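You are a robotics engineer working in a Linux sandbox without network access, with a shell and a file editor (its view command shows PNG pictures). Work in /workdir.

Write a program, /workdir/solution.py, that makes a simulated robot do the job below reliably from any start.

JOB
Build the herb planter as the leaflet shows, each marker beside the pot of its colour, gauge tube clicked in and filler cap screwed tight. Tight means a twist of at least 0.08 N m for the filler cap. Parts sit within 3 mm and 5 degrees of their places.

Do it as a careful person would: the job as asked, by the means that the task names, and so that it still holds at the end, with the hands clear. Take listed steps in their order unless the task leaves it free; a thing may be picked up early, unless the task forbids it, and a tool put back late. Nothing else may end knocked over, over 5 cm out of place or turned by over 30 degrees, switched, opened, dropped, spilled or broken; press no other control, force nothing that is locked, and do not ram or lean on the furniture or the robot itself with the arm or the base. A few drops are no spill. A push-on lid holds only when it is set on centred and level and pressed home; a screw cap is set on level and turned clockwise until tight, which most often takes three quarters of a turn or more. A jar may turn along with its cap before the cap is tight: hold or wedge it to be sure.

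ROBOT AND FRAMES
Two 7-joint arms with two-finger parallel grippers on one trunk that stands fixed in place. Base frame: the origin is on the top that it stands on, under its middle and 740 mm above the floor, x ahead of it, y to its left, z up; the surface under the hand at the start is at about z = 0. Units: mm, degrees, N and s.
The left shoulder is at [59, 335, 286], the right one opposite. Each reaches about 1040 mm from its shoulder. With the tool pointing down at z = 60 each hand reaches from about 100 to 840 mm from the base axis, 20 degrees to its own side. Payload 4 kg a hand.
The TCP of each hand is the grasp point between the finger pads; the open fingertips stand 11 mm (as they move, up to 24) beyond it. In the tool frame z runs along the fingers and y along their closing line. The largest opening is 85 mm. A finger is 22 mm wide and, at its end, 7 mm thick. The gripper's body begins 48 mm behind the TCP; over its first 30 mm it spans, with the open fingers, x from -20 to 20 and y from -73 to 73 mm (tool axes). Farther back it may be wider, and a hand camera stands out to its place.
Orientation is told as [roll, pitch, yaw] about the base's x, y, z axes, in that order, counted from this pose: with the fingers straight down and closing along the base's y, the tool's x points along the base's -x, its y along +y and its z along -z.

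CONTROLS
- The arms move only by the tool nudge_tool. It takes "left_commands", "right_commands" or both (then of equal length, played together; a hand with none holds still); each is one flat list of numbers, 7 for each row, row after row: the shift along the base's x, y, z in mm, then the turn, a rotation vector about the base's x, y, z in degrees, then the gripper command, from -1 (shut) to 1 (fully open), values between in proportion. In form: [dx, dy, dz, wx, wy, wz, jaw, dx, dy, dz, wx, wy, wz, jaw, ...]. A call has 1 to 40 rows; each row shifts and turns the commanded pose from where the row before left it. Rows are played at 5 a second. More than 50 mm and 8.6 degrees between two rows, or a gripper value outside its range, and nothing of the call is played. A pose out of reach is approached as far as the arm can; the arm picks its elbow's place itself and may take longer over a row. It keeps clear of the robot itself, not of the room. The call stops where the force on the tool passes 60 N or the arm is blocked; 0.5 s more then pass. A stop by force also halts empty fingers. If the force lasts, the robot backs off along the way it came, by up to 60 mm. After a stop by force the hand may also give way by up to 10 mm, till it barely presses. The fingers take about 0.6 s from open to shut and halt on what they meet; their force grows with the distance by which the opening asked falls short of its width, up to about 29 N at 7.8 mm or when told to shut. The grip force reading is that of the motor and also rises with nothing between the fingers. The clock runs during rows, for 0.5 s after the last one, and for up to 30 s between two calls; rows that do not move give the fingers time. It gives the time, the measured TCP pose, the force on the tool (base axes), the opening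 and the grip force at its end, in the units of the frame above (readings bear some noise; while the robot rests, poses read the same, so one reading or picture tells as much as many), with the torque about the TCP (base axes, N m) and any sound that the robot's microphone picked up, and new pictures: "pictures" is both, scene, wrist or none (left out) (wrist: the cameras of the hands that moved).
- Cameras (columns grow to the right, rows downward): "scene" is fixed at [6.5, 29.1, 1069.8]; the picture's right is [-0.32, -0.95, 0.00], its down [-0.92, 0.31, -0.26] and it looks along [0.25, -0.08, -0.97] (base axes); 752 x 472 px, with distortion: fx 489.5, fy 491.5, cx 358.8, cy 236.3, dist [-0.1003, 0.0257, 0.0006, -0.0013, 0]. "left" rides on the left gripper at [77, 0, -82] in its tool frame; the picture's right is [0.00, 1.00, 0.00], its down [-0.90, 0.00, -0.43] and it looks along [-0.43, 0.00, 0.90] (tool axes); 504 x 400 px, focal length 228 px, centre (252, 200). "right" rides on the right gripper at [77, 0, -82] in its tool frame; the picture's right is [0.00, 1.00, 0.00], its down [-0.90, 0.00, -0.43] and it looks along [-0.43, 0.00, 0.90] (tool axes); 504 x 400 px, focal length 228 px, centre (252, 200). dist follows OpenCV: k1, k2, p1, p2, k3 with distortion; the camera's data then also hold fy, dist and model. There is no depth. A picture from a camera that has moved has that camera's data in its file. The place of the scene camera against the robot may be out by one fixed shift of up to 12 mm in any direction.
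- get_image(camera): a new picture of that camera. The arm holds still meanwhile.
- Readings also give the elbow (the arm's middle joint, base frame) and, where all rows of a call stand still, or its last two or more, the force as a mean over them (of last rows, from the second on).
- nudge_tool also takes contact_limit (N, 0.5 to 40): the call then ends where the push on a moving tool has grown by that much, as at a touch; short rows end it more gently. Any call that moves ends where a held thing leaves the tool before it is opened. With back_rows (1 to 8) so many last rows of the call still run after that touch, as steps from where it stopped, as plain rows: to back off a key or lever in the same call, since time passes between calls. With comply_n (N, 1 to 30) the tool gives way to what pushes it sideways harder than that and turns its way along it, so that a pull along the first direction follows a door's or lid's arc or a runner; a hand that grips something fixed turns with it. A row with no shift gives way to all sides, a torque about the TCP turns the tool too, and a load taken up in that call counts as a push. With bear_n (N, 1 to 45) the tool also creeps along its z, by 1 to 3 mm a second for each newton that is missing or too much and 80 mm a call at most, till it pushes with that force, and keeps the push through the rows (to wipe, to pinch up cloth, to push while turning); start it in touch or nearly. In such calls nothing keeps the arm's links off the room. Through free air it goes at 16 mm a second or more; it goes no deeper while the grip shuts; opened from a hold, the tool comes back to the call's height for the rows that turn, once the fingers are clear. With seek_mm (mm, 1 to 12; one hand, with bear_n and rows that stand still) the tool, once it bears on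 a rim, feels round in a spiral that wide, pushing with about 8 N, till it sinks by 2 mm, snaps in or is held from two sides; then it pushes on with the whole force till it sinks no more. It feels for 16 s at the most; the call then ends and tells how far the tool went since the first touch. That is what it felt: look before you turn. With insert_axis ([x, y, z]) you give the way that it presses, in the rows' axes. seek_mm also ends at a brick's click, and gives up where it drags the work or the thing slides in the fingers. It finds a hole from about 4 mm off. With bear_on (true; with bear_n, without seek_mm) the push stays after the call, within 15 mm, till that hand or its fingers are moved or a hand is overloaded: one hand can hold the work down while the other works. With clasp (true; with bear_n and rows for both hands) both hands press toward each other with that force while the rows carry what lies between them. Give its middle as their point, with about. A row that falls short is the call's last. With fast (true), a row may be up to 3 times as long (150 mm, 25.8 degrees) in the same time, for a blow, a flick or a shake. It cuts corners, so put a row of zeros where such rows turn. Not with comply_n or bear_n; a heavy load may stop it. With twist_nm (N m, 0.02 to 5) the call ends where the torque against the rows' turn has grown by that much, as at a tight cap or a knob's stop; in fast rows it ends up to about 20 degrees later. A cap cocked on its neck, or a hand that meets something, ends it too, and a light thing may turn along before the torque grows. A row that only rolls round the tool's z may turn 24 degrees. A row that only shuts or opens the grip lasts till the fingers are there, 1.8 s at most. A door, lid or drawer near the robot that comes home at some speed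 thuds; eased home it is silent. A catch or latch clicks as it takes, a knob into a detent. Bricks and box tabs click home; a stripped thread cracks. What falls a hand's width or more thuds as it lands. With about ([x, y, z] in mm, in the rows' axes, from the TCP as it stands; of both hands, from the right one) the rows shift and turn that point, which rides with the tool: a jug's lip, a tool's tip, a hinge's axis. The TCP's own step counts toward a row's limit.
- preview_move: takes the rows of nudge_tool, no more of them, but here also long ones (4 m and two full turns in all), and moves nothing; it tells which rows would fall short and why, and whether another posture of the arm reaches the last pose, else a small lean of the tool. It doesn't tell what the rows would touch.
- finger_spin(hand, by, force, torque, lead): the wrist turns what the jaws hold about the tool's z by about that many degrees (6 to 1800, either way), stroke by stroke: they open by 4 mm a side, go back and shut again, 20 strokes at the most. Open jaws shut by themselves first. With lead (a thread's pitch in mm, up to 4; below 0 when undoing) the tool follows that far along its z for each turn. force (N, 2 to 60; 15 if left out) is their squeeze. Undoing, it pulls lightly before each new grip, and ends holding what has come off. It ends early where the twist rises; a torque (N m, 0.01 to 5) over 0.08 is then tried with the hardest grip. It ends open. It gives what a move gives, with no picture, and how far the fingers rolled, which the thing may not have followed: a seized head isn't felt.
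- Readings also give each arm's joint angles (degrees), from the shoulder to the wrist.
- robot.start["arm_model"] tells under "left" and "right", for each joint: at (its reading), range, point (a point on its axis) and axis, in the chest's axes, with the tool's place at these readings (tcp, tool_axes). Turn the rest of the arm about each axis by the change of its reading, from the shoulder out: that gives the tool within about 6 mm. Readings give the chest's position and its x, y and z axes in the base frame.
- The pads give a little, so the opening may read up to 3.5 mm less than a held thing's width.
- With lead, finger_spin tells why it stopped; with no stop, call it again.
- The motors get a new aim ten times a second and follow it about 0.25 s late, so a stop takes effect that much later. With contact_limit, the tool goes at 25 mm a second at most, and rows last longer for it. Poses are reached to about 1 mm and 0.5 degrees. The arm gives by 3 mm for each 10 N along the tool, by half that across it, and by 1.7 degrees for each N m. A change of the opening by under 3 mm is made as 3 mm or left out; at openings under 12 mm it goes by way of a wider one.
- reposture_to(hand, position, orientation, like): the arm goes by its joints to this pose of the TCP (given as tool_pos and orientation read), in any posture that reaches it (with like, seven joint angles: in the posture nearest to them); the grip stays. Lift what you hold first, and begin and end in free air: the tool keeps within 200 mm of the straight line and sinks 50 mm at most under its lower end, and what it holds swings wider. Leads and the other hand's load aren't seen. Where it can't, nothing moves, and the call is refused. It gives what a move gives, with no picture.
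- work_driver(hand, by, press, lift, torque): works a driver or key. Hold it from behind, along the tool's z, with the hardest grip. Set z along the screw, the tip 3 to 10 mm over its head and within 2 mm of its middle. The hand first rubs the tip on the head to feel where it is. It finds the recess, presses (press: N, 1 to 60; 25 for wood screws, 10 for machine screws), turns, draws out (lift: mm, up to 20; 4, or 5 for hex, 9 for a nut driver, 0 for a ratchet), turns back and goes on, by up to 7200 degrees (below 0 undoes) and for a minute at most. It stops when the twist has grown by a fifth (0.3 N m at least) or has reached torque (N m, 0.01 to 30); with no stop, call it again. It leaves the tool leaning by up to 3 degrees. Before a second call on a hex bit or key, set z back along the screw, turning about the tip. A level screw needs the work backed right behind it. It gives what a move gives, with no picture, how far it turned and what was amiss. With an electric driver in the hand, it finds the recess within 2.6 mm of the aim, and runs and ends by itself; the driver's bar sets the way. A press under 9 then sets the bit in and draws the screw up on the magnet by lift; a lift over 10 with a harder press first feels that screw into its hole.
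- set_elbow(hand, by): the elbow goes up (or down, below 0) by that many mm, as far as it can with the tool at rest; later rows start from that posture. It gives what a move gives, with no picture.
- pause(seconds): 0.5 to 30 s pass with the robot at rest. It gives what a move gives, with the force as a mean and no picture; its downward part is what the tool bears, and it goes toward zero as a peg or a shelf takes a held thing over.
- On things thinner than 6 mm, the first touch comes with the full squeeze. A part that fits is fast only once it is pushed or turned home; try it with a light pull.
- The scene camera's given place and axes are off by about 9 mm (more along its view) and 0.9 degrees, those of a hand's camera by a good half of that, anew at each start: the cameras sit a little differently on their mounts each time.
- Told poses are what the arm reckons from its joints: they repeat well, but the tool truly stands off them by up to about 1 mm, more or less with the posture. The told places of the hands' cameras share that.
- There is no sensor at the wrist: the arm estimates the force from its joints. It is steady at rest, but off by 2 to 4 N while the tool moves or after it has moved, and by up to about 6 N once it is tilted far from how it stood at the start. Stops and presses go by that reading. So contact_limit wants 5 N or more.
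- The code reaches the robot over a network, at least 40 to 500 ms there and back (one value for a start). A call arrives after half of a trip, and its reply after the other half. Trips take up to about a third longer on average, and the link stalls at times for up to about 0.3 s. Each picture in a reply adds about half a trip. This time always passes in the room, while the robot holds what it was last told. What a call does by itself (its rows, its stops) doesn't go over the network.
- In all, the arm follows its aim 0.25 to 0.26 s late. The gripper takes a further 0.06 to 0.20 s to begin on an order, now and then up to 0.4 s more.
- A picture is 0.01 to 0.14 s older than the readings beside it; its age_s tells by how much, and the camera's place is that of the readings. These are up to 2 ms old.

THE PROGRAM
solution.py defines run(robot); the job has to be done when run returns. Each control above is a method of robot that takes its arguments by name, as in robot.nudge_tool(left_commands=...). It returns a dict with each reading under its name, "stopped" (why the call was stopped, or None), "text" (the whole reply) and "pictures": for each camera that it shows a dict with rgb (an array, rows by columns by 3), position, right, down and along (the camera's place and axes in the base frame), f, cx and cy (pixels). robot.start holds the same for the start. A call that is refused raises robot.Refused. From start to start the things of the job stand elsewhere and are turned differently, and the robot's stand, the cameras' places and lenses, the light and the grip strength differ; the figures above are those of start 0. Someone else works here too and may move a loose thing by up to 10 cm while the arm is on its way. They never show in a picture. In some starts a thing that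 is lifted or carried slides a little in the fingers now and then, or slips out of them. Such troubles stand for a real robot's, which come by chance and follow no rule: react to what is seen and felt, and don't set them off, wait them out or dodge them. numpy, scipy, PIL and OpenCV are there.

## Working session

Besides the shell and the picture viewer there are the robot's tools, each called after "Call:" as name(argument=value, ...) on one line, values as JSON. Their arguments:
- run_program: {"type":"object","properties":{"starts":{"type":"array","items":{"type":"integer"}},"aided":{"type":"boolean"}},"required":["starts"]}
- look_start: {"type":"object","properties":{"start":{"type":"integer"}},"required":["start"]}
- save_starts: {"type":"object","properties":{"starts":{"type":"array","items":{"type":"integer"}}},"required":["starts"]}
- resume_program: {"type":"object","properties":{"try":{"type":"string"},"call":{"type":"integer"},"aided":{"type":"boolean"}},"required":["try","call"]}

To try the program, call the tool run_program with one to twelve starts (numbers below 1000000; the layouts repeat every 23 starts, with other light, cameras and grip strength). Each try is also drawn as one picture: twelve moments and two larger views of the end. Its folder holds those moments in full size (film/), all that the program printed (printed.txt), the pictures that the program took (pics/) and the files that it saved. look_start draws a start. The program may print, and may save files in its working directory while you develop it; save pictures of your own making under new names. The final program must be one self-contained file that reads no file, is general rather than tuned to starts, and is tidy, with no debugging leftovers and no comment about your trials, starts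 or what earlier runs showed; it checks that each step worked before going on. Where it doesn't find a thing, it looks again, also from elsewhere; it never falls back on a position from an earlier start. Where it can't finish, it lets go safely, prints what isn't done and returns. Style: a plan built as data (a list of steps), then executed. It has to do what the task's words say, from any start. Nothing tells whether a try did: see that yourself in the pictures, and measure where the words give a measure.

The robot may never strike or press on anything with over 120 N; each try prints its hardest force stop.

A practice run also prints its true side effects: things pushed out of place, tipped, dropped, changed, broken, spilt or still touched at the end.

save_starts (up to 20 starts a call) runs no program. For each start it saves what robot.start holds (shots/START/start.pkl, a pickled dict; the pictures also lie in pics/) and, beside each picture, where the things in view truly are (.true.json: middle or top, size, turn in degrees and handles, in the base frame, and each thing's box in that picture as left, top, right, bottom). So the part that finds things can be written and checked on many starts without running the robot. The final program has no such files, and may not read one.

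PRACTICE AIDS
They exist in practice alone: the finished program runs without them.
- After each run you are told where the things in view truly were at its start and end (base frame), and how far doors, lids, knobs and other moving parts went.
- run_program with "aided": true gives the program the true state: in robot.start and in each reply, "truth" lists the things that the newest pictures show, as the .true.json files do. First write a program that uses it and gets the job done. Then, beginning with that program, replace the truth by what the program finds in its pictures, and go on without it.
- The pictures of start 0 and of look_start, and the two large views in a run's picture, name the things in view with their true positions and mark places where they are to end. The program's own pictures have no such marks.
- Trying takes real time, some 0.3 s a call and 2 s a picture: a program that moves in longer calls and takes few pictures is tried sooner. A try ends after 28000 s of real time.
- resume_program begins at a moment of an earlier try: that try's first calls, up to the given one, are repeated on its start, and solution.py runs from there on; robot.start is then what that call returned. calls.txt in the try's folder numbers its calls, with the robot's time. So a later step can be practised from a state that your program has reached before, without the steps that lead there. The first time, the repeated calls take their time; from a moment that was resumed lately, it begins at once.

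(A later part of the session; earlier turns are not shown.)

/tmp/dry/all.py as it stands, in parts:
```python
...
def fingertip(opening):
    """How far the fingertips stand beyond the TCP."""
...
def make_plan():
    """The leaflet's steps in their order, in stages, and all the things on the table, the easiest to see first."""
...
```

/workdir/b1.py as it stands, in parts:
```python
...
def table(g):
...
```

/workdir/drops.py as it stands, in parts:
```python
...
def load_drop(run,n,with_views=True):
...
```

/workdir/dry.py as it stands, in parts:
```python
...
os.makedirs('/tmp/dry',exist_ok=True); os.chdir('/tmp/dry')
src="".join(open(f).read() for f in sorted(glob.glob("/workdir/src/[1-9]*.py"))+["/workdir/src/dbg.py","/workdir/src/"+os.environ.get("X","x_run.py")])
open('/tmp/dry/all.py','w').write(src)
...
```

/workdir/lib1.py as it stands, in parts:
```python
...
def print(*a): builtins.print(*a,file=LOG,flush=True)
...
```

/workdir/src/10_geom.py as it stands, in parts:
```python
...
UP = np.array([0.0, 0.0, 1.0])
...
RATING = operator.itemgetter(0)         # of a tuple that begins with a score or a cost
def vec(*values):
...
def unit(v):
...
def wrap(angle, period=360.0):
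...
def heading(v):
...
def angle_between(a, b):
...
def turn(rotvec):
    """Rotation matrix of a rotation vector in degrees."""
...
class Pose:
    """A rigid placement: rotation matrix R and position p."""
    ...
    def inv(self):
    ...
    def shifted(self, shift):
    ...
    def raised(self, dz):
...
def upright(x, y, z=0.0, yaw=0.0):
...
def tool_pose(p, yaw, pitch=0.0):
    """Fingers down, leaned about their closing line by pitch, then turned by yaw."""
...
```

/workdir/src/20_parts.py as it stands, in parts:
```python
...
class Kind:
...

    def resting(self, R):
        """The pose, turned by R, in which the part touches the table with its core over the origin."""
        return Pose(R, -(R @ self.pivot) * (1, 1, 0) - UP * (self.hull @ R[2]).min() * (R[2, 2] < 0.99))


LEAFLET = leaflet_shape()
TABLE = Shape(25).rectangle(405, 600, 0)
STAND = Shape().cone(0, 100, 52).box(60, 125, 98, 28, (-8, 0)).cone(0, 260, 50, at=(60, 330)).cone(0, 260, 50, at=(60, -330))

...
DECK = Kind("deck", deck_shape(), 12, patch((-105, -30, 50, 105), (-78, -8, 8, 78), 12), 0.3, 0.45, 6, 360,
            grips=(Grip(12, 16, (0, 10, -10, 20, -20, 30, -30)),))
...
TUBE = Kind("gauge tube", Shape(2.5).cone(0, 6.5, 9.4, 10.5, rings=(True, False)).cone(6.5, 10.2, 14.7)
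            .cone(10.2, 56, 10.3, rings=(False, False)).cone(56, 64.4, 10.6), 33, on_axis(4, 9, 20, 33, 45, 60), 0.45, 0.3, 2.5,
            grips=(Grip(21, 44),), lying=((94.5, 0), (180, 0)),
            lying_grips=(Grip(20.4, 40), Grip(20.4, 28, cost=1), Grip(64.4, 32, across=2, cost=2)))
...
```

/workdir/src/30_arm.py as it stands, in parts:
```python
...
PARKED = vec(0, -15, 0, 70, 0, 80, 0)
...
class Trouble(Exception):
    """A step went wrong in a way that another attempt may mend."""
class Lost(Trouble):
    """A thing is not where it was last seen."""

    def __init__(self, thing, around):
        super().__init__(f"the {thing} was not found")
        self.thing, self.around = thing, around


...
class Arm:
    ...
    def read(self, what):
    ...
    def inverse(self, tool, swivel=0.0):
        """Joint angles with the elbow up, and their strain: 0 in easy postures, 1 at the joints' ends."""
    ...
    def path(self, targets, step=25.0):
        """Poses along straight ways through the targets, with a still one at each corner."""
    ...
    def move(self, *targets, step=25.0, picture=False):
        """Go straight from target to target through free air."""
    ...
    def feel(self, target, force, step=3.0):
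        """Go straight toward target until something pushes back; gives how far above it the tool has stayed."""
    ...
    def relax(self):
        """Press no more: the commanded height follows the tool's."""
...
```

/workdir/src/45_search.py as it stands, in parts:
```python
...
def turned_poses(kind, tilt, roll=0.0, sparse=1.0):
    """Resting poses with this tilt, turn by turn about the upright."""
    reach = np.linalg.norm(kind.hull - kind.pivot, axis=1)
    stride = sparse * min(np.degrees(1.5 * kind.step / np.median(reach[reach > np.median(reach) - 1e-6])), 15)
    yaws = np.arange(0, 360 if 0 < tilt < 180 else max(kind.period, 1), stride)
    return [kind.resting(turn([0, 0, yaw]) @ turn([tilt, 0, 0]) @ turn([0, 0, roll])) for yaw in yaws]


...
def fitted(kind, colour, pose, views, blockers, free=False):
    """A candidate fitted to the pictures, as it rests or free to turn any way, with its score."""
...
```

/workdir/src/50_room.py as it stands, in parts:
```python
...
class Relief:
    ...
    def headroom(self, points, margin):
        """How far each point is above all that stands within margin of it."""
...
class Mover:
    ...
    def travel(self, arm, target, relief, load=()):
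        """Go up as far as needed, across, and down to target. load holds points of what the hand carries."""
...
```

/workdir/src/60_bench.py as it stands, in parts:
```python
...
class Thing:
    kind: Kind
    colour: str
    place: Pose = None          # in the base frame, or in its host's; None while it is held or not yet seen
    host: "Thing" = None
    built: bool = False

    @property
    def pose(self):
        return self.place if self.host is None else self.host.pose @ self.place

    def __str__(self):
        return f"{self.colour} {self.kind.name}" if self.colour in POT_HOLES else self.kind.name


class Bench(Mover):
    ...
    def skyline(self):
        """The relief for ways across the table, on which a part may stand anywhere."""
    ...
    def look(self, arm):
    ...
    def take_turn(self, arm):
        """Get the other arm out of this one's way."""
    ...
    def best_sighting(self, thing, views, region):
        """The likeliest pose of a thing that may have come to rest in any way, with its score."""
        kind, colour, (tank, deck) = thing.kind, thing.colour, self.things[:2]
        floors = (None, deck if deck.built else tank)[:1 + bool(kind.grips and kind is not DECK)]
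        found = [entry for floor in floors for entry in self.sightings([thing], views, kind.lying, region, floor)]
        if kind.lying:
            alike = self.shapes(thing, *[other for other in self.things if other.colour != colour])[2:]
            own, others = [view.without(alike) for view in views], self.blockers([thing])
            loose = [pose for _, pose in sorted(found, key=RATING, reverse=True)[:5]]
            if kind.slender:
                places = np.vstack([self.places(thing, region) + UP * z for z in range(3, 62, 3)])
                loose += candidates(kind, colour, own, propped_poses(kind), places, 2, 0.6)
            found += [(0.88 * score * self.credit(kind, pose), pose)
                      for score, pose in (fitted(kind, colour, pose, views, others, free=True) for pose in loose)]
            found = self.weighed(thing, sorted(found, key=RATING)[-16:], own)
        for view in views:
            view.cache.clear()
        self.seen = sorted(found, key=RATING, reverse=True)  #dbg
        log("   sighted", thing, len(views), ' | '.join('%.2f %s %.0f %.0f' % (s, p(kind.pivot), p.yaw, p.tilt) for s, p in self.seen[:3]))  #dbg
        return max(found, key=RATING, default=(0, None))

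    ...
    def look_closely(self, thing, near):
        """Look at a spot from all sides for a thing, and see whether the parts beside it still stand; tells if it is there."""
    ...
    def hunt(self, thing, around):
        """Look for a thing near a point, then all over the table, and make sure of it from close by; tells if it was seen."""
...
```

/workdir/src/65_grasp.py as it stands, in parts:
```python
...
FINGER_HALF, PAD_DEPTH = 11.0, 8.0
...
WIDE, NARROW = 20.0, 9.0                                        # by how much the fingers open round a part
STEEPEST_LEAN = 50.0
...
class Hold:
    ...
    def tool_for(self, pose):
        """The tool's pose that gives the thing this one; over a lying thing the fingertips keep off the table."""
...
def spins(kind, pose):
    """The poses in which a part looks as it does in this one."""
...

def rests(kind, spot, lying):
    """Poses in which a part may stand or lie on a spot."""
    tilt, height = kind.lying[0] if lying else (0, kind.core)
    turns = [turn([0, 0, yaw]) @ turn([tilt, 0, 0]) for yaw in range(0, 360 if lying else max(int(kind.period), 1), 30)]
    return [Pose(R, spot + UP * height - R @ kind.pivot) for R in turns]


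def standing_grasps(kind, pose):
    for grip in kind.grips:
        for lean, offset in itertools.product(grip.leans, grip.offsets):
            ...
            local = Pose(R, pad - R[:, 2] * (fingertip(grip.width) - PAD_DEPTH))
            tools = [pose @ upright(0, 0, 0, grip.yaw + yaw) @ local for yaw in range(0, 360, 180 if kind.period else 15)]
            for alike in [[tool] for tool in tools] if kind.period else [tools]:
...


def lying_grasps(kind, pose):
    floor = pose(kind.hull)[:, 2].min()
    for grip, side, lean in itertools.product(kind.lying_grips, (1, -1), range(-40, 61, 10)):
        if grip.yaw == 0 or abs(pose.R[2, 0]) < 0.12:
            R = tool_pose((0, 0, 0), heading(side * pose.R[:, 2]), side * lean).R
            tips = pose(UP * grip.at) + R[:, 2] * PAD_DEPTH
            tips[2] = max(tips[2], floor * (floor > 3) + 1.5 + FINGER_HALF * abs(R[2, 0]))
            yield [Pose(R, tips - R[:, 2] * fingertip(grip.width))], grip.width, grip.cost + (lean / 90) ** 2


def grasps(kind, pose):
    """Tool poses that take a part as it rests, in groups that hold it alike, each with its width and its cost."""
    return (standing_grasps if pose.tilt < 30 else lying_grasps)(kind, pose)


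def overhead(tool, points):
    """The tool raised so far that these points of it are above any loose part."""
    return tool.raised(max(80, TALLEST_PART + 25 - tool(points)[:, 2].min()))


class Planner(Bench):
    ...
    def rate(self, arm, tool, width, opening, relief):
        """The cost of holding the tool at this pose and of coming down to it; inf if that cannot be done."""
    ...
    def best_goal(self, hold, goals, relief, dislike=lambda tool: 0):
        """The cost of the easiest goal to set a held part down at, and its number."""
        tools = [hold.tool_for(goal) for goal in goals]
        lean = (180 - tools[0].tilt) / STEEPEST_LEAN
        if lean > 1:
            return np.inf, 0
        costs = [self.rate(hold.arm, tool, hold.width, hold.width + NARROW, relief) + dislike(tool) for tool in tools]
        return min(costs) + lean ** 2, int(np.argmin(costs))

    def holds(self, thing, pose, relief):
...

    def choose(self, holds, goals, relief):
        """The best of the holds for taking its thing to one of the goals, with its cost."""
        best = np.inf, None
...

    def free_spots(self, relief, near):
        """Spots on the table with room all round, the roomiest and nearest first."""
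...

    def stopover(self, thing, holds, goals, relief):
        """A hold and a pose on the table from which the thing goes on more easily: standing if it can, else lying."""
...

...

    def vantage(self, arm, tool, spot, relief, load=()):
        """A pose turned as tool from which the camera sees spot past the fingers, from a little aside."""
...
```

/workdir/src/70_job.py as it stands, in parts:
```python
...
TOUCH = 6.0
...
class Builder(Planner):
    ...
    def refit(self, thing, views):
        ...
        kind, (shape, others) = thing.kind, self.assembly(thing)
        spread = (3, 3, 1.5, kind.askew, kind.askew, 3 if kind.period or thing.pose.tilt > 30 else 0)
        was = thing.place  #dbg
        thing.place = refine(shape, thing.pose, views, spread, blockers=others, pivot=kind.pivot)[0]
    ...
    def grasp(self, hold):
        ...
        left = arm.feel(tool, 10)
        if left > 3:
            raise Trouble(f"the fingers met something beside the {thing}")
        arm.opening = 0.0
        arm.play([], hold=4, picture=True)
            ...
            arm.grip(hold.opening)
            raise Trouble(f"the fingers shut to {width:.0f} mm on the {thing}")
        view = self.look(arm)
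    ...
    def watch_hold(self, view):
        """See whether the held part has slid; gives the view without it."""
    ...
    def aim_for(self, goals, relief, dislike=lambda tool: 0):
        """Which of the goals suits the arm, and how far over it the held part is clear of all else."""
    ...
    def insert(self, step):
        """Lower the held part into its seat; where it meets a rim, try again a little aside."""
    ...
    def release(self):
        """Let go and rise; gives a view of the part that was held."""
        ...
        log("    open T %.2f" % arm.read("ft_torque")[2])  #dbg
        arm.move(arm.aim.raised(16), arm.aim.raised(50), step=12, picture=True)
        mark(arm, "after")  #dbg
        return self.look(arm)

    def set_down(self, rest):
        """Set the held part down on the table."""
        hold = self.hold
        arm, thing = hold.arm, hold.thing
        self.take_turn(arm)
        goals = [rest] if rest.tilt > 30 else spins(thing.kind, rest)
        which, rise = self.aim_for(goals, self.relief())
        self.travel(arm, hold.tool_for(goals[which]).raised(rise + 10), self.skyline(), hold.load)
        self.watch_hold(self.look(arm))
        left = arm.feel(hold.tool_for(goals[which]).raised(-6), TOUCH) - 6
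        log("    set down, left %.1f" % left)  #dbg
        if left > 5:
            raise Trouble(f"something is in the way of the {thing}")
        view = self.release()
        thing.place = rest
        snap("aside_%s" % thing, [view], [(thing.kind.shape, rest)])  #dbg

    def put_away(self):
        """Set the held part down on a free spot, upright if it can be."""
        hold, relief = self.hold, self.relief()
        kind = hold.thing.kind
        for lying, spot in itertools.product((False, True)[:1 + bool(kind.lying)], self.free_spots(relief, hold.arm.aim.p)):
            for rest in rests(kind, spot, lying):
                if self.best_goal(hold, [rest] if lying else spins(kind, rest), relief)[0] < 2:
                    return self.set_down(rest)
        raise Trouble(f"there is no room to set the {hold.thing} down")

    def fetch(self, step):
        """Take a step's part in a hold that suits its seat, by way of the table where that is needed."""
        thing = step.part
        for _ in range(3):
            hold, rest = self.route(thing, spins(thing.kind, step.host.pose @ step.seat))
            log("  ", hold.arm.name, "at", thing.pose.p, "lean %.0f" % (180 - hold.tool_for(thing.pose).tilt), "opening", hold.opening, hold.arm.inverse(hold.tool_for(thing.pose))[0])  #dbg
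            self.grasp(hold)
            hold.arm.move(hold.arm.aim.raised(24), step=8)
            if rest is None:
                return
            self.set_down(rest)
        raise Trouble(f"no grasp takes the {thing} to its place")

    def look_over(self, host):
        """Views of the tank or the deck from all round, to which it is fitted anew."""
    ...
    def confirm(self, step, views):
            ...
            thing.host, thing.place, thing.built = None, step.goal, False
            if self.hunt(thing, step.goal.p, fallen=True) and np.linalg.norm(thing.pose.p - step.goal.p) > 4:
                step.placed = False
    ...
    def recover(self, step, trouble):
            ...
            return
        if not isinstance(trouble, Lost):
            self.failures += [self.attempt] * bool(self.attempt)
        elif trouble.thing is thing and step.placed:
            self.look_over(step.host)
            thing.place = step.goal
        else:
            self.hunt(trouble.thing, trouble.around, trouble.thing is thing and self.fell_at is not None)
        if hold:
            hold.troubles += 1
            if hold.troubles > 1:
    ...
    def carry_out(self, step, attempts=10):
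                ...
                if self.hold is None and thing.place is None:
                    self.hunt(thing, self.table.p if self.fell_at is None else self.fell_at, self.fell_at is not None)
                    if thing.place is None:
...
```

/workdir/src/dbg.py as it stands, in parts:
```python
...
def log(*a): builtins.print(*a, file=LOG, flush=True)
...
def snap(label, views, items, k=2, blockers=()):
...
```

```bash
cd /workdir && python3 - <<'E'
def sub(f,a,b,n=1):
    s=open(f).read(); assert s.count(a)>=1,(f,a); open(f,'w').write(s.replace(a,b) if n==0 else s.replace(a,b,n))
def between(f,a,b,new):
    s=open(f).read(); i=s.index(a); j=s.index(b,i); open(f,'w').write(s[:i]+new+s[j:])
G='src/65_grasp.py'
sub('src/60_bench.py','''                      for score, pose in (fitted(kind, colour, pose, views, others, free=True) for pose in loose)]''','''                      for score, pose in (fitted(kind, colour, pose, views, others, free=True) for pose in loose) if pose.tilt > 12]''')
sub('src/45_search.py','''    return [kind.resting(turn([0, 0, yaw]) @ turn([tilt, 0, 0]) @ turn([0, 0, roll])) for yaw in yaws]''','''    return [kind.resting(yaw, tilt, roll) for yaw in yaws]''')
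between('src/20_parts.py','    def resting(','\n\nLEAFLET =','''    def resting(self, yaw, tilt=0.0, roll=0.0):
        return self.grounded(turn([0, 0, yaw]) @ turn([tilt, 0, 0]) @ turn([0, 0, roll]))

    def grounded(self, R):
        """The pose, turned by R, in which the part touches the table with its core over the origin."""
        return Pose(R, -(R @ self.pivot) * (1, 1, 0) - UP * (self.hull @ R[2]).min() * (R[2, 2] < 0.99))
''')
sub(G,'''    @property
    def load(self):''','''    def set_downs(self, rest):
        """The poses in which the thing has its axis and its place as in rest while the fingers close level."""
        kind, (x, y, z), way = self.thing.kind, self.inside.R[:, 2], heading(rest.R[:, 2])
        erect = -heading((-z, -x))      # the tool's lean at which the thing stands upright
        if abs(y) > 0.7:
            turns = [(way - 90 * np.sign(y), 0)] * int(abs(rest.tilt - 90) < 30)
        elif rest.tilt > 30:
            turns = [(way, erect + rest.tilt), (way + 180, erect - rest.tilt)]
        else:
            turns = [(yaw, erect) for yaw in range(0, 360, 20)]
        return [kind.grounded(tool_pose((0, 0, 0), yaw, lean).R @ self.inside.R).shifted(rest(kind.pivot) * (1, 1, 0))
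                for yaw, lean in turns if abs(wrap(lean)) < STEEPEST_LEAN]

    @property
    def load(self):''')
between(G,'def rests(','def standing_grasps','''def rests(kind, spot, tilt, roll=0):
    """Poses in which a part may stand or lie on a spot."""
    return [kind.resting(yaw, tilt, roll).shifted(spot) for yaw in range(0, 360 if tilt else 1, 30)]


''')
sub(G,'upright(0, 0, 0, grip.yaw + yaw)','upright(0, 0, 0, yaw + 90 * (grip.across == 0))')
between(G,'def lying_grasps','def grasps(','''def lying_grasps(kind, pose):
    floor, skin = pose(kind.hull)[:, 2].min(), pose(kind.skin)
    level = [unit(np.cross(pose.R[:, 2], UP))] if pose.tilt < 165 else [pose.R @ turn(UP * a)[0] for a in range(0, 180, 30)]
    for grip in kind.lying_grips:
        lines = level if grip.across is None else [pose.R[:, grip.across]]
        for line, side, lean in itertools.product(lines, (1, -1), range(-60, 61, 10)):
            if abs(line[2]) > 0.35 or (grip.across == 2 and abs(lean) > 20):
                continue
            x = unit(np.cross(UP, side * line))
            R = np.column_stack([x, side * line, np.cross(x, side * line)]) @ turn([0, lean, 0])
            tips = pose(UP * grip.at) + R[:, 2] * PAD_DEPTH
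            tips[2] = max(tips[2], floor * (floor > 3) + 1.5 + FINGER_HALF * abs(R[2, 0]) + grip.width / 2 * abs(R[2, 1]))
            local = (skin - tips) @ R
            between = local[(np.abs(local[:, 0]) < FINGER_HALF + 0.5) & (local[:, 2] < 0), 1]
            if len(between) and abs(np.ptp(between) - grip.width) < 1.5:
                yield [Pose(R, tips - R[:, 2] * fingertip(grip.width))], grip.width, grip.cost + (lean / 90) ** 2 + 3 * abs(line[2])


''')
sub(G,'''        tools = [hold.tool_for(goal) for goal in goals]
        lean = (180 - tools[0].tilt) / STEEPEST_LEAN
        if lean > 1:
            return np.inf, 0
        costs = [self.rate(hold.arm, tool, hold.width, hold.width + NARROW, relief) + dislike(tool) for tool in tools]
        return min(costs) + lean ** 2, int(np.argmin(costs))
''','''        options = [(np.inf, 0)]
        for which, goal in enumerate(goals):
            lean = angle_between(goal.R @ hold.inside.R[2], -UP) / STEEPEST_LEAN
            if lean <= 1:
                tool = hold.tool_for(goal)
                options.append((self.rate(hold.arm, tool, hold.width, hold.width + NARROW, relief) + dislike(tool) + lean ** 2, which))
        return min(options)
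''')
between(G,'    def choose(','    def free_spots','''    def choose(self, holds, goals_of, relief, limit=np.inf):
        """The best of the holds for taking its thing to one of its goals, with its cost, if that is under the limit."""
        best = limit, None
        for cost, hold in holds:
            if cost < best[0]:
                best = min(best, (cost + self.best_goal(hold, goals_of(hold), relief)[0], hold), key=RATING)
        return best if best[1] else (np.inf, None)

''')
between(G,'    def stopover(','    def vantage(','''    def onward(self, thing, rest, goals, relief):
        """The cost of taking a thing on from where it is set down: to one of the goals, or first onto its foot."""
        holds, standing = self.holds(thing, rest, relief), thing.kind.resting(0).shifted(rest.p * (1, 1, 0))
        if rest.tilt < 30 or thing.kind is TUBE:
            cost = self.choose(holds, lambda hold: goals, relief)[0]
            if rest.tilt < 30 or cost < np.inf:
                return cost
        if rest.tilt > 2 * STEEPEST_LEAN + 10:
            return 6 + min((cost for cost, _ in holds), default=np.inf)
        return 2 + self.choose(holds, lambda hold: hold.set_downs(standing), relief)[0]

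    def stopover(self, thing, holds, goals, relief):
        """The cost, the hold and the pose on the table with which a thing goes on best: standing if it can, else lying."""
        kind, best, spots = thing.kind, (np.inf, None, None), self.free_spots(relief, thing.pose.p)
        for way in [(0, 0)] + [way for way in kind.lying if 30 < thing.pose.tilt and way[0] < max(thing.pose.tilt - 20, 100)]:
            for spot in spots:
                for rest in rests(kind, spot, *way):
                    cost, hold = self.choose(holds, lambda hold: hold.set_downs(rest), relief, best[0] - 2)
                    if hold:
                        cost += abs((hold.set_downs(rest)[0](kind.pivot) - rest(kind.pivot))[2]) / 4
                        best = min(best, (cost + self.onward(thing, rest, goals, relief), hold, rest), key=RATING)
                if best[0] < holds[0][0] + 3 + 2 * bool(way[0]):
                    return best
        return best

    def route(self, thing, goals):
        """How to hold a thing, and where to set it down first if it goes to the goals better from there."""
        relief = self.relief(thing)
        holds = self.holds(thing, thing.pose, relief)
        if not holds:
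            raise Lost(thing, thing.pose.p)
        cost, hold = self.choose(holds, lambda hold: goals, relief)
        best = cost + 6 * (thing.pose.tilt > 30 and thing.kind is not TUBE), hold, None     # a fallen part is rather stood up first
        log("   direct cost %.2f" % cost)  #dbg
        if not hold or (thing.pose.tilt > 30 and best[0] > 4.5):
            best = min(best, self.stopover(thing, holds, goals, relief), key=RATING)
            if best[2]: log("   stopover cost %.2f" % best[0], best[2].p, "yaw %.0f tilt %.0f" % (best[2].yaw, best[2].tilt))  #dbg
        if not best[1]:
            raise Trouble(f"no grasp takes the {thing} to its place")
        return best[1:]

    def drag_route(self, thing):
        """The arm, the pose of its shut fingers on top of a hemmed-in thing, and the shift that gets it into the open."""
        relief, skin, core = self.relief(thing), thing.pose(thing.kind.skin), thing.pose(thing.kind.pivot)
        top = max(skin[np.linalg.norm((skin - core)[:, :2], axis=1) < 18], key=lambda point: point[2] - np.linalg.norm(point - core) / 3)
        best = np.inf, None, None, None
        for angle in range(0, 360, 30):
            shift = 40 * turn(UP * angle)[:, 0]
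            blocked = max(np.mean(relief.headroom(skin + shift * share, 0) < -3) for share in (0.5, 1, 1.5))
            ease = min((cost for cost, _ in self.holds(thing, thing.pose.shifted(shift), relief)), default=12) + 100 * blocked
            ease += 20 * (np.abs(self.table.inv()(core + 3 * shift)[:2]) > (380, 580)).any()
            for arm, yaw, lean in itertools.product(self.arms, range(0, 360, 30), (0, 20) if ease < best[0] else ()):
                R = tool_pose((0, 0, 0), yaw, lean).R
                tool = Pose(R, top + UP * 4 - R[:, 2] * fingertip(0))
                cost = ease + lean / 20 + self.rate(arm, tool, 0, 0, relief) + self.rate(arm, tool.shifted(shift), 0, 0, relief)
                best = min(best, (cost, arm, tool, shift), key=RATING)
        if not best[1]:
            raise Trouble(f"the {thing} is out of the fingers' reach")
        return best[1:]

''')
J='src/70_job.py'
sub(J,'''        spread = (3, 3, 1.5, kind.askew, kind.askew, 3 if kind.period or thing.pose.tilt > 30 else 0)
''','''        spread = (3, 3, 1.5, 0, 0, 3) if thing.pose.tilt > 30 else (3, 3, 1.5, kind.askew, kind.askew, 3 * bool(kind.period))
''')
sub(J,'''        if left > 3:
            raise Trouble(f"the fingers met something beside the {thing}")
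''','''        if left > 3:
            raise Missed(thing, f"the fingers met something beside the {thing}")
''')
sub(J,'''            raise Trouble(f"the fingers shut to {width:.0f} mm on the {thing}")''','''            raise Missed(thing, f"the fingers shut to {width:.0f} mm on the {thing}")''')
sub(J,'''        arm.move(arm.aim.raised(16), arm.aim.raised(50), step=12, picture=True)
''','''        back = arm.aim.shifted(-14 * arm.aim.R[:, 2])
        arm.move(back, back.raised(36), step=12, picture=True)
''')
between(J,'    def set_down(','    def look_over(','''    def set_down(self, rest):
        """Set the held part down on the table, and see how it stays."""
        hold = self.hold
        arm, thing = hold.arm, hold.thing
        self.take_turn(arm)
        goals = hold.set_downs(rest)
        which, rise = self.aim_for(goals, self.relief())
        self.travel(arm, hold.tool_for(goals[which]).raised(rise + 10), self.skyline(), hold.load)
        self.watch_hold(self.look(arm))
        left = arm.feel(hold.tool_for(goals[which]).raised(-6), TOUCH) - 6
        log("    set down, left %.1f" % left)  #dbg
        if left > 5:
            raise Trouble(f"something is in the way of the {thing}")
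        arm.relax()
        view = self.release()
        snap("aside_%s" % thing, [view], [(thing.kind.shape, thing.pose)])  #dbg
        if not self.look_closely(thing, rest(thing.kind.pivot)):
            raise Lost(thing, rest.p)

    def put_away(self):
        """Set the held part down on a free spot, upright if it can be."""
        hold, relief = self.hold, self.relief()
        kind = hold.thing.kind
        for limit, way, spot in itertools.product((2, 6), ((0, 0), *kind.lying), self.free_spots(relief, hold.arm.aim.p)):
            for rest in rests(kind, spot, *way):
                if self.best_goal(hold, hold.set_downs(rest), relief)[0] < limit:
                    return self.set_down(rest)
        raise Trouble(f"there is no room to set the {hold.thing} down")

    def drag(self, thing):
        """Draw a part that the fingers cannot get round into the open, with their tips on top of it."""
        arm, tool, shift = self.drag_route(thing)
        self.attempt, around = (arm, tool), thing.pose.p + shift
        log("   drag", arm.name, tool.p, shift)  #dbg
        self.take_turn(arm)
        arm.grip(0)
        self.travel(arm, tool.raised(15), self.skyline())
        arm.feel(tool.raised(-12), 5, step=2)
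        arm.move(arm.aim.shifted(shift), step=3)
        arm.move(arm.aim.raised(40))
        self.hunt(thing, around)

    def fetch(self, step):
        """Take a step's part in a hold that suits its seat, by way of the table where that is needed."""
        thing = step.part
        for _ in range(5):
            hold, rest = self.route(thing, spins(thing.kind, step.host.pose @ step.seat))
            log("  ", hold.arm.name, "at", thing.pose.p, "tilt %.0f lean %.0f" % (thing.pose.tilt, 180 - hold.tool_for(thing.pose).tilt), "width", hold.width, "opening", hold.opening, hold.arm.inverse(hold.tool_for(thing.pose))[0])  #dbg
            self.grasp(hold)
            hold.arm.move(hold.arm.aim.raised(24), step=8)
            inject(self, hold)  #dbg
            if rest is None:
                return
            self.set_down(rest)
        raise Trouble(f"no grasp takes the {thing} to its place")

''')
sub(J,'self.hunt(thing, step.goal.p, fallen=True)','self.hunt(thing, step.goal.p)')
sub(J,'''        if not isinstance(trouble, Lost):
            self.failures += [self.attempt] * bool(self.attempt)
        elif trouble.thing is thing and step.placed:
            self.look_over(step.host)
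            thing.place = step.goal
        else:
            self.hunt(trouble.thing, trouble.around, trouble.thing is thing and self.fell_at is not None)
        if hold:
''','''        if type(trouble) is not Lost and self.attempt:
            self.failures.append(self.attempt)
        if isinstance(trouble, Lost):
            if trouble.thing is thing and step.placed:
                self.look_over(step.host)
                thing.place = step.goal
            elif self.hunt(trouble.thing, trouble.around) and trouble.thing is thing and not self.holds(thing, thing.pose, self.relief(thing)):
                self.drag(thing)
        if hold:
''')
sub(J,'''self.table.p if self.fell_at is None else self.fell_at, self.fell_at is not None)''','''self.table.p if self.fell_at is None else self.fell_at)''')
sub('src/30_arm.py','''    def __init__(self, thing, around):
        super().__init__(f"the {thing} was not found")
        self.thing, self.around = thing, around
''','''    def __init__(self, thing, around, words=None):
        super().__init__(words or f"the {thing} was not found")
        self.thing, self.around = thing, around


class Missed(Lost):
    """The fingers have not got hold of a thing, and may have moved it."""

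    def __init__(self, thing, words):
        super().__init__(thing, thing.pose.p, words)
''')
open('src/dbg.py','a').write('''def inject(b, hold): pass
''')
E
cat > /tmp/t3.py <<'E'
import sys; sys.path.insert(0,'/workdir')
from drops import *
import off
off.log=lambda *a:None
out={**pickle.load(open('/tmp/t1_0.pkl','rb')),**pickle.load(open('/tmp/t1_1.pkl','rb'))}
class Rb:
    start={}
    class Refused(Exception): pass
def arms():
    A=[]
    for h in ('right','left'):
        a=object.__new__(Arm); a.name=h; a.side=1 if h=='left' else -1; a.shoulder=vec(60,330*a.side,285.7); a.signs=vec(-a.side,1,-a.side,1,-a.side,1,-a.side)
        a.reply={h+'_joint angles':PARKED*a.signs,h+'_gripper_width':85}; A.append(a)
    return A
for k,((run,n),seen) in enumerate(sorted(out.items())):
    if k%2!=int(sys.argv[1]) or not seen: continue
    pose=Pose(*seen[0][1:])
    if pose.tilt<30: continue
    b,thing,_,spot,T=load_drop(run,n,False); b.arms=arms(); thing.place=pose; kind=thing.kind; t0=time.process_time()
    stages,_=make_plan(); step=[s for s in sum(stages,[]) if s.part.kind is kind and s.part.colour==thing.colour][0]
    tank,deck=b.things[:2]
    if step.host.kind is DECK: deck.place=tank.pose@upright(0,0,53)
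    goals=spins(kind,(deck if step.host.kind is DECK else tank).pose@step.seat); line='%s %s:%d %.0f'%(kind.name[-6:],run[-2:],n,pose.tilt)
    for it in range(5):
        try: hold,rest=b.route(thing,goals)
        except Lost:
            try: arm,tool,shift=b.drag_route(thing); line+=' DRAG'; thing.place=thing.pose.shifted(shift); continue
            except Trouble as e: line+=' STUCK'; break
        except Trouble as e: line+=' NOWAY'; break
        line+=' -%s%.0f/w%.0f-> %s'%(hold.arm.name[0],180-hold.tool_for(thing.pose).tilt,hold.width,'goal' if rest is None else '%.0f'%rest.tilt)
        if rest is None: break
        thing.place=rest
    print(line,'%.0fs'%(time.process_time()-t0),flush=True)
E
(timeout 280 python3 /tmp/t1.py 0 > /tmp/a0.txt 2>&1 & timeout 280 python3 /tmp/t1.py 1 > /tmp/a1.txt 2>&1; wait); tail -n2 /tmp/a0.txt /tmp/a1.txt; ls -la /tmp/t1_*.pkl
```

```text
==> /tmp/a0.txt <==
er cap 22 10 v4 0.84/0.00 tilt 0 z -3 0s
pot 22 12 v4 0.66/0.31 tilt 123 z 0 | true 123 err [0 0 0] 5s

==> /tmp/a1.txt <==
marker 22 9 v4 0.69/0.57 tilt 95 z -1 | true 95 err [-1 -1 -1] 15s
wick 22 11 v4 0.44/0.36 tilt 0 z 0 | true 0 err [-2  0 -1] 2s
-rw-r--r-- 1 agent agent 17283 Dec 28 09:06 /tmp/t1_0.pkl
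-rw-r--r-- 1 agent agent 17663 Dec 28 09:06 /tmp/t1_1.pkl
```

```bash
cd /workdir && wc -l src/*.py && cat mk.sh && cat dry.py && cat /tmp/t3.py
```

```text
   195 src/10_geom.py
   140 src/20_parts.py
   167 src/30_arm.py
    34 src/35_hand.py
   282 src/40_sight.py
    99 src/45_search.py
   133 src/50_room.py
    13 src/55_table.py
   249 src/60_bench.py
   234 src/65_grasp.py
   425 src/70_job.py
    32 src/80_plan.py
    21 src/90_run.py
    47 src/dbg.py
    56 src/x_drop.py
    35 src/x_high.py
    48 src/x_mech.py
    14 src/x_mech2.py
    29 src/x_mechlib.py
    21 src/x_prev.py
    40 src/x_run.py
    40 src/x_survey.py
    36 src/x_survey2.py
  2390 total
#!/bin/sh
# ./mk.sh [extra files]: development build;  ./mk.sh final: clean build
cd /workdir
if [ "$1" = final ]; then
  cat src/[1-9]*.py | python3 -c "
import sys,re
for l in sys.stdin:
    m=re.match(r'(\s*).*#dbg(?::(.*))?$',l)
    if not m: sys.stdout.write(l)
    elif m.group(2): sys.stdout.write(m.group(1)+m.group(2)+'\n')
" > solution.py
else cat src/[1-9]*.py src/dbg.py "$@" > solution.py; fi
python3 -m py_compile solution.py
"""kinematic dry run: python3 dry.py RUN STATE  (no pictures; vision is taken as right)"""
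import sys,os,pickle,time,glob,subprocess
os.makedirs('/tmp/dry',exist_ok=True); os.chdir('/tmp/dry')
src="".join(open(f).read() for f in sorted(glob.glob("/workdir/src/[1-9]*.py"))+["/workdir/src/dbg.py","/workdir/src/"+os.environ.get("X","x_run.py")])
open('/tmp/dry/all.py','w').write(src)
exec(compile(src,'/tmp/dry/all.py','exec'))
snap=mark=told_truth=lambda *a,**k:None
class Fake:
    class Refused(Exception): pass
    def __init__(s):
        s.start={'t':0.}; s.t=0.; s.pose={}; s.w={'left':85.,'right':85.}; s.b=None; s.spun=0; s.worst=0
        s.kin={}
        for h in ('left','right'):
            a=object.__new__(Arm); a.side=1 if h=='left' else -1; a.shoulder=vec(60,330*a.side,285.7); a.signs=vec(-a.side,1,-a.side,1,-a.side,1,-a.side)
            s.kin[h]=a; s.pose[h]=a.forward(PARKED)[2]
        s.start=s.reply()
    def reply(s,stopped=None):
        r={'t':s.t,'stopped':stopped,'text':'left_ click','pictures':{},'heard':'snap'*int(s.t%3<1)}
        for h,p in s.pose.items():
            q,st=s.kin[h].inverse(p); s.worst=max(s.worst,st)
            r.update({h+'_tool_pos':p.p.copy(),h+'_orientation':Rotation.from_matrix(p.R@TOOL_DOWN).as_euler('xyz',degrees=True),h+'_gripper_width':s.w[h],h+'_grip_force':29,h+'_joint angles':q*s.kin[h].signs,h+'_ft_force':np.zeros(3),h+'_ft_torque':vec(0,0,0.5*(s.spun>=540 and s.w[h]<45))})
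        return r
    def nudge_tool(s,left_commands=None,right_commands=None,**k):
        h='left' if left_commands else 'right'; rows=np.reshape(left_commands or right_commands,(-1,7)); assert 1<=len(rows)<=40
        stopped=None
        for r in rows:
            assert np.linalg.norm(r[:3])<=50 and np.linalg.norm(r[3:6])<=8.6 and abs(r[6])<=1,r
            if 'twist_nm' in k:
                s.spun-=r[5]
                if s.spun>540: stopped='torque'; break
            if 'contact_limit' in k and s.floor is not None and s.pose[h].p[2]+r[2]<s.floor: s.pose[h]=Pose(s.pose[h].R,(*s.pose[h].p[:2],s.floor)); stopped='touch'; break
            s.pose[h]=Pose(turn(r[3:6])@s.pose[h].R,s.pose[h].p+r[:3]); s.t+=.2
        s.w[h]=max((rows[-1][6]+1)*42.5,s.width if rows[-1][6]<-.99 else 0); s.t+=.9
        return s.reply(stopped)
    def reposture_to(s,hand,position,orientation,like):
        q0=s.kin[hand].inverse(s.pose[hand])[0]
        s.pose[hand]=Pose(Rotation.from_euler('xyz',orientation,degrees=True).as_matrix()@TOOL_DOWN,position)
        s.t+=1.5+np.abs(s.kin[hand].inverse(s.pose[hand])[0]-q0).max()/19
        return s.reply()
    def pause(s,seconds): s.t+=seconds; return s.reply()
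class FV:
    def __init__(s,arm): s.arm=arm; s.tool=arm.told()
    def without(s,*a): return s
    def shows(s,p): return np.ones(np.shape(p)[:-1],bool)
refine=lambda shape,pose,*a,**k:(pose,.7)
edge_share=judge=lambda *a,**k:.7
Bench.look=lambda self,arm:FV(arm)
Bench.gather=lambda self,*a,**k:[]
_pick=Builder.grasp
def pick(self,hold): self.robot.r.width=hold.width; self.robot.r.floor=None; return _pick(self,hold)
Builder.grasp=pick
_feel=Arm.feel
def feel(self,target,force,step=3.): self.robot.r.floor=target.p[2]+6 if force==TOUCH else None; return _feel(self,target,force,step)
Arm.feel=feel
if __name__=='__main__':
  for arg in sys.argv[1:]:
    run_,_,n=arg.partition(':'); RESUME,LAST=(run_,int(n or 0)),99
    LOG=open('/tmp/dry/%s.txt'%run_,'w'); f=Fake(); t0=time.time(); run(f)
    L=open('/tmp/dry/%s.txt'%run_).read().split('\n')
    cost=[l.split()[-1][:3] for l in L if 'direct cost' in l]
    print(run_,'%.0fs'%(time.time()-t0),'sim %.0f'%f.t,'strain %.1f'%f.worst,L[-2][:60],' '.join(cost))
    for i,l in enumerate(L):
        if 'TROUBLE' in l or 'stand aside' in l: print('    ',[x for x in L[:i] if x.startswith('STEP')][-1].split('call')[0],l.strip())
import sys; sys.path.insert(0,'/workdir')
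from drops import *
import off
off.log=lambda *a:None
out={**pickle.load(open('/tmp/t1_0.pkl','rb')),**pickle.load(open('/tmp/t1_1.pkl','rb'))}
class Rb:
    start={}
    class Refused(Exception): pass
def arms():
    A=[]
    for h in ('right','left'):
        a=object.__new__(Arm); a.name=h; a.side=1 if h=='left' else -1; a.shoulder=vec(60,330*a.side,285.7); a.signs=vec(-a.side,1,-a.side,1,-a.side,1,-a.side)
        a.reply={h+'_joint angles':PARKED*a.signs,h+'_gripper_width':85}; A.append(a)
    return A
for k,((run,n),seen) in enumerate(sorted(out.items())):
    if k%2!=int(sys.argv[1]) or not seen: continue
    pose=Pose(*seen[0][1:])
    if pose.tilt<30: continue
    b,thing,_,spot,T=load_drop(run,n,False); b.arms=arms(); thing.place=pose; kind=thing.kind; t0=time.process_time()
    stages,_=make_plan(); step=[s for s in sum(stages,[]) if s.part.kind is kind and s.part.colour==thing.colour][0]
    tank,deck=b.things[:2]
    if step.host.kind is DECK: deck.place=tank.pose@upright(0,0,53)
    goals=spins(kind,(deck if step.host.kind is DECK else tank).pose@step.seat); line='%s %s:%d %.0f'%(kind.name[-6:],run[-2:],n,pose.tilt)
    for it in range(5):
        try: hold,rest=b.route(thing,goals)
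        except Lost:
            try: arm,tool,shift=b.drag_route(thing); line+=' DRAG'; thing.place=thing.pose.shifted(shift); continue
            except Trouble as e: line+=' STUCK'; break
        except Trouble as e: line+=' NOWAY'; break
        line+=' -%s%.0f/w%.0f-> %s'%(hold.arm.name[0],180-hold.tool_for(thing.pose).tilt,hold.width,'goal' if rest is None else '%.0f'%rest.tilt)
        if rest is None: break
        thing.place=rest
    print(line,'%.0fs'%(time.process_time()-t0),flush=True)
```

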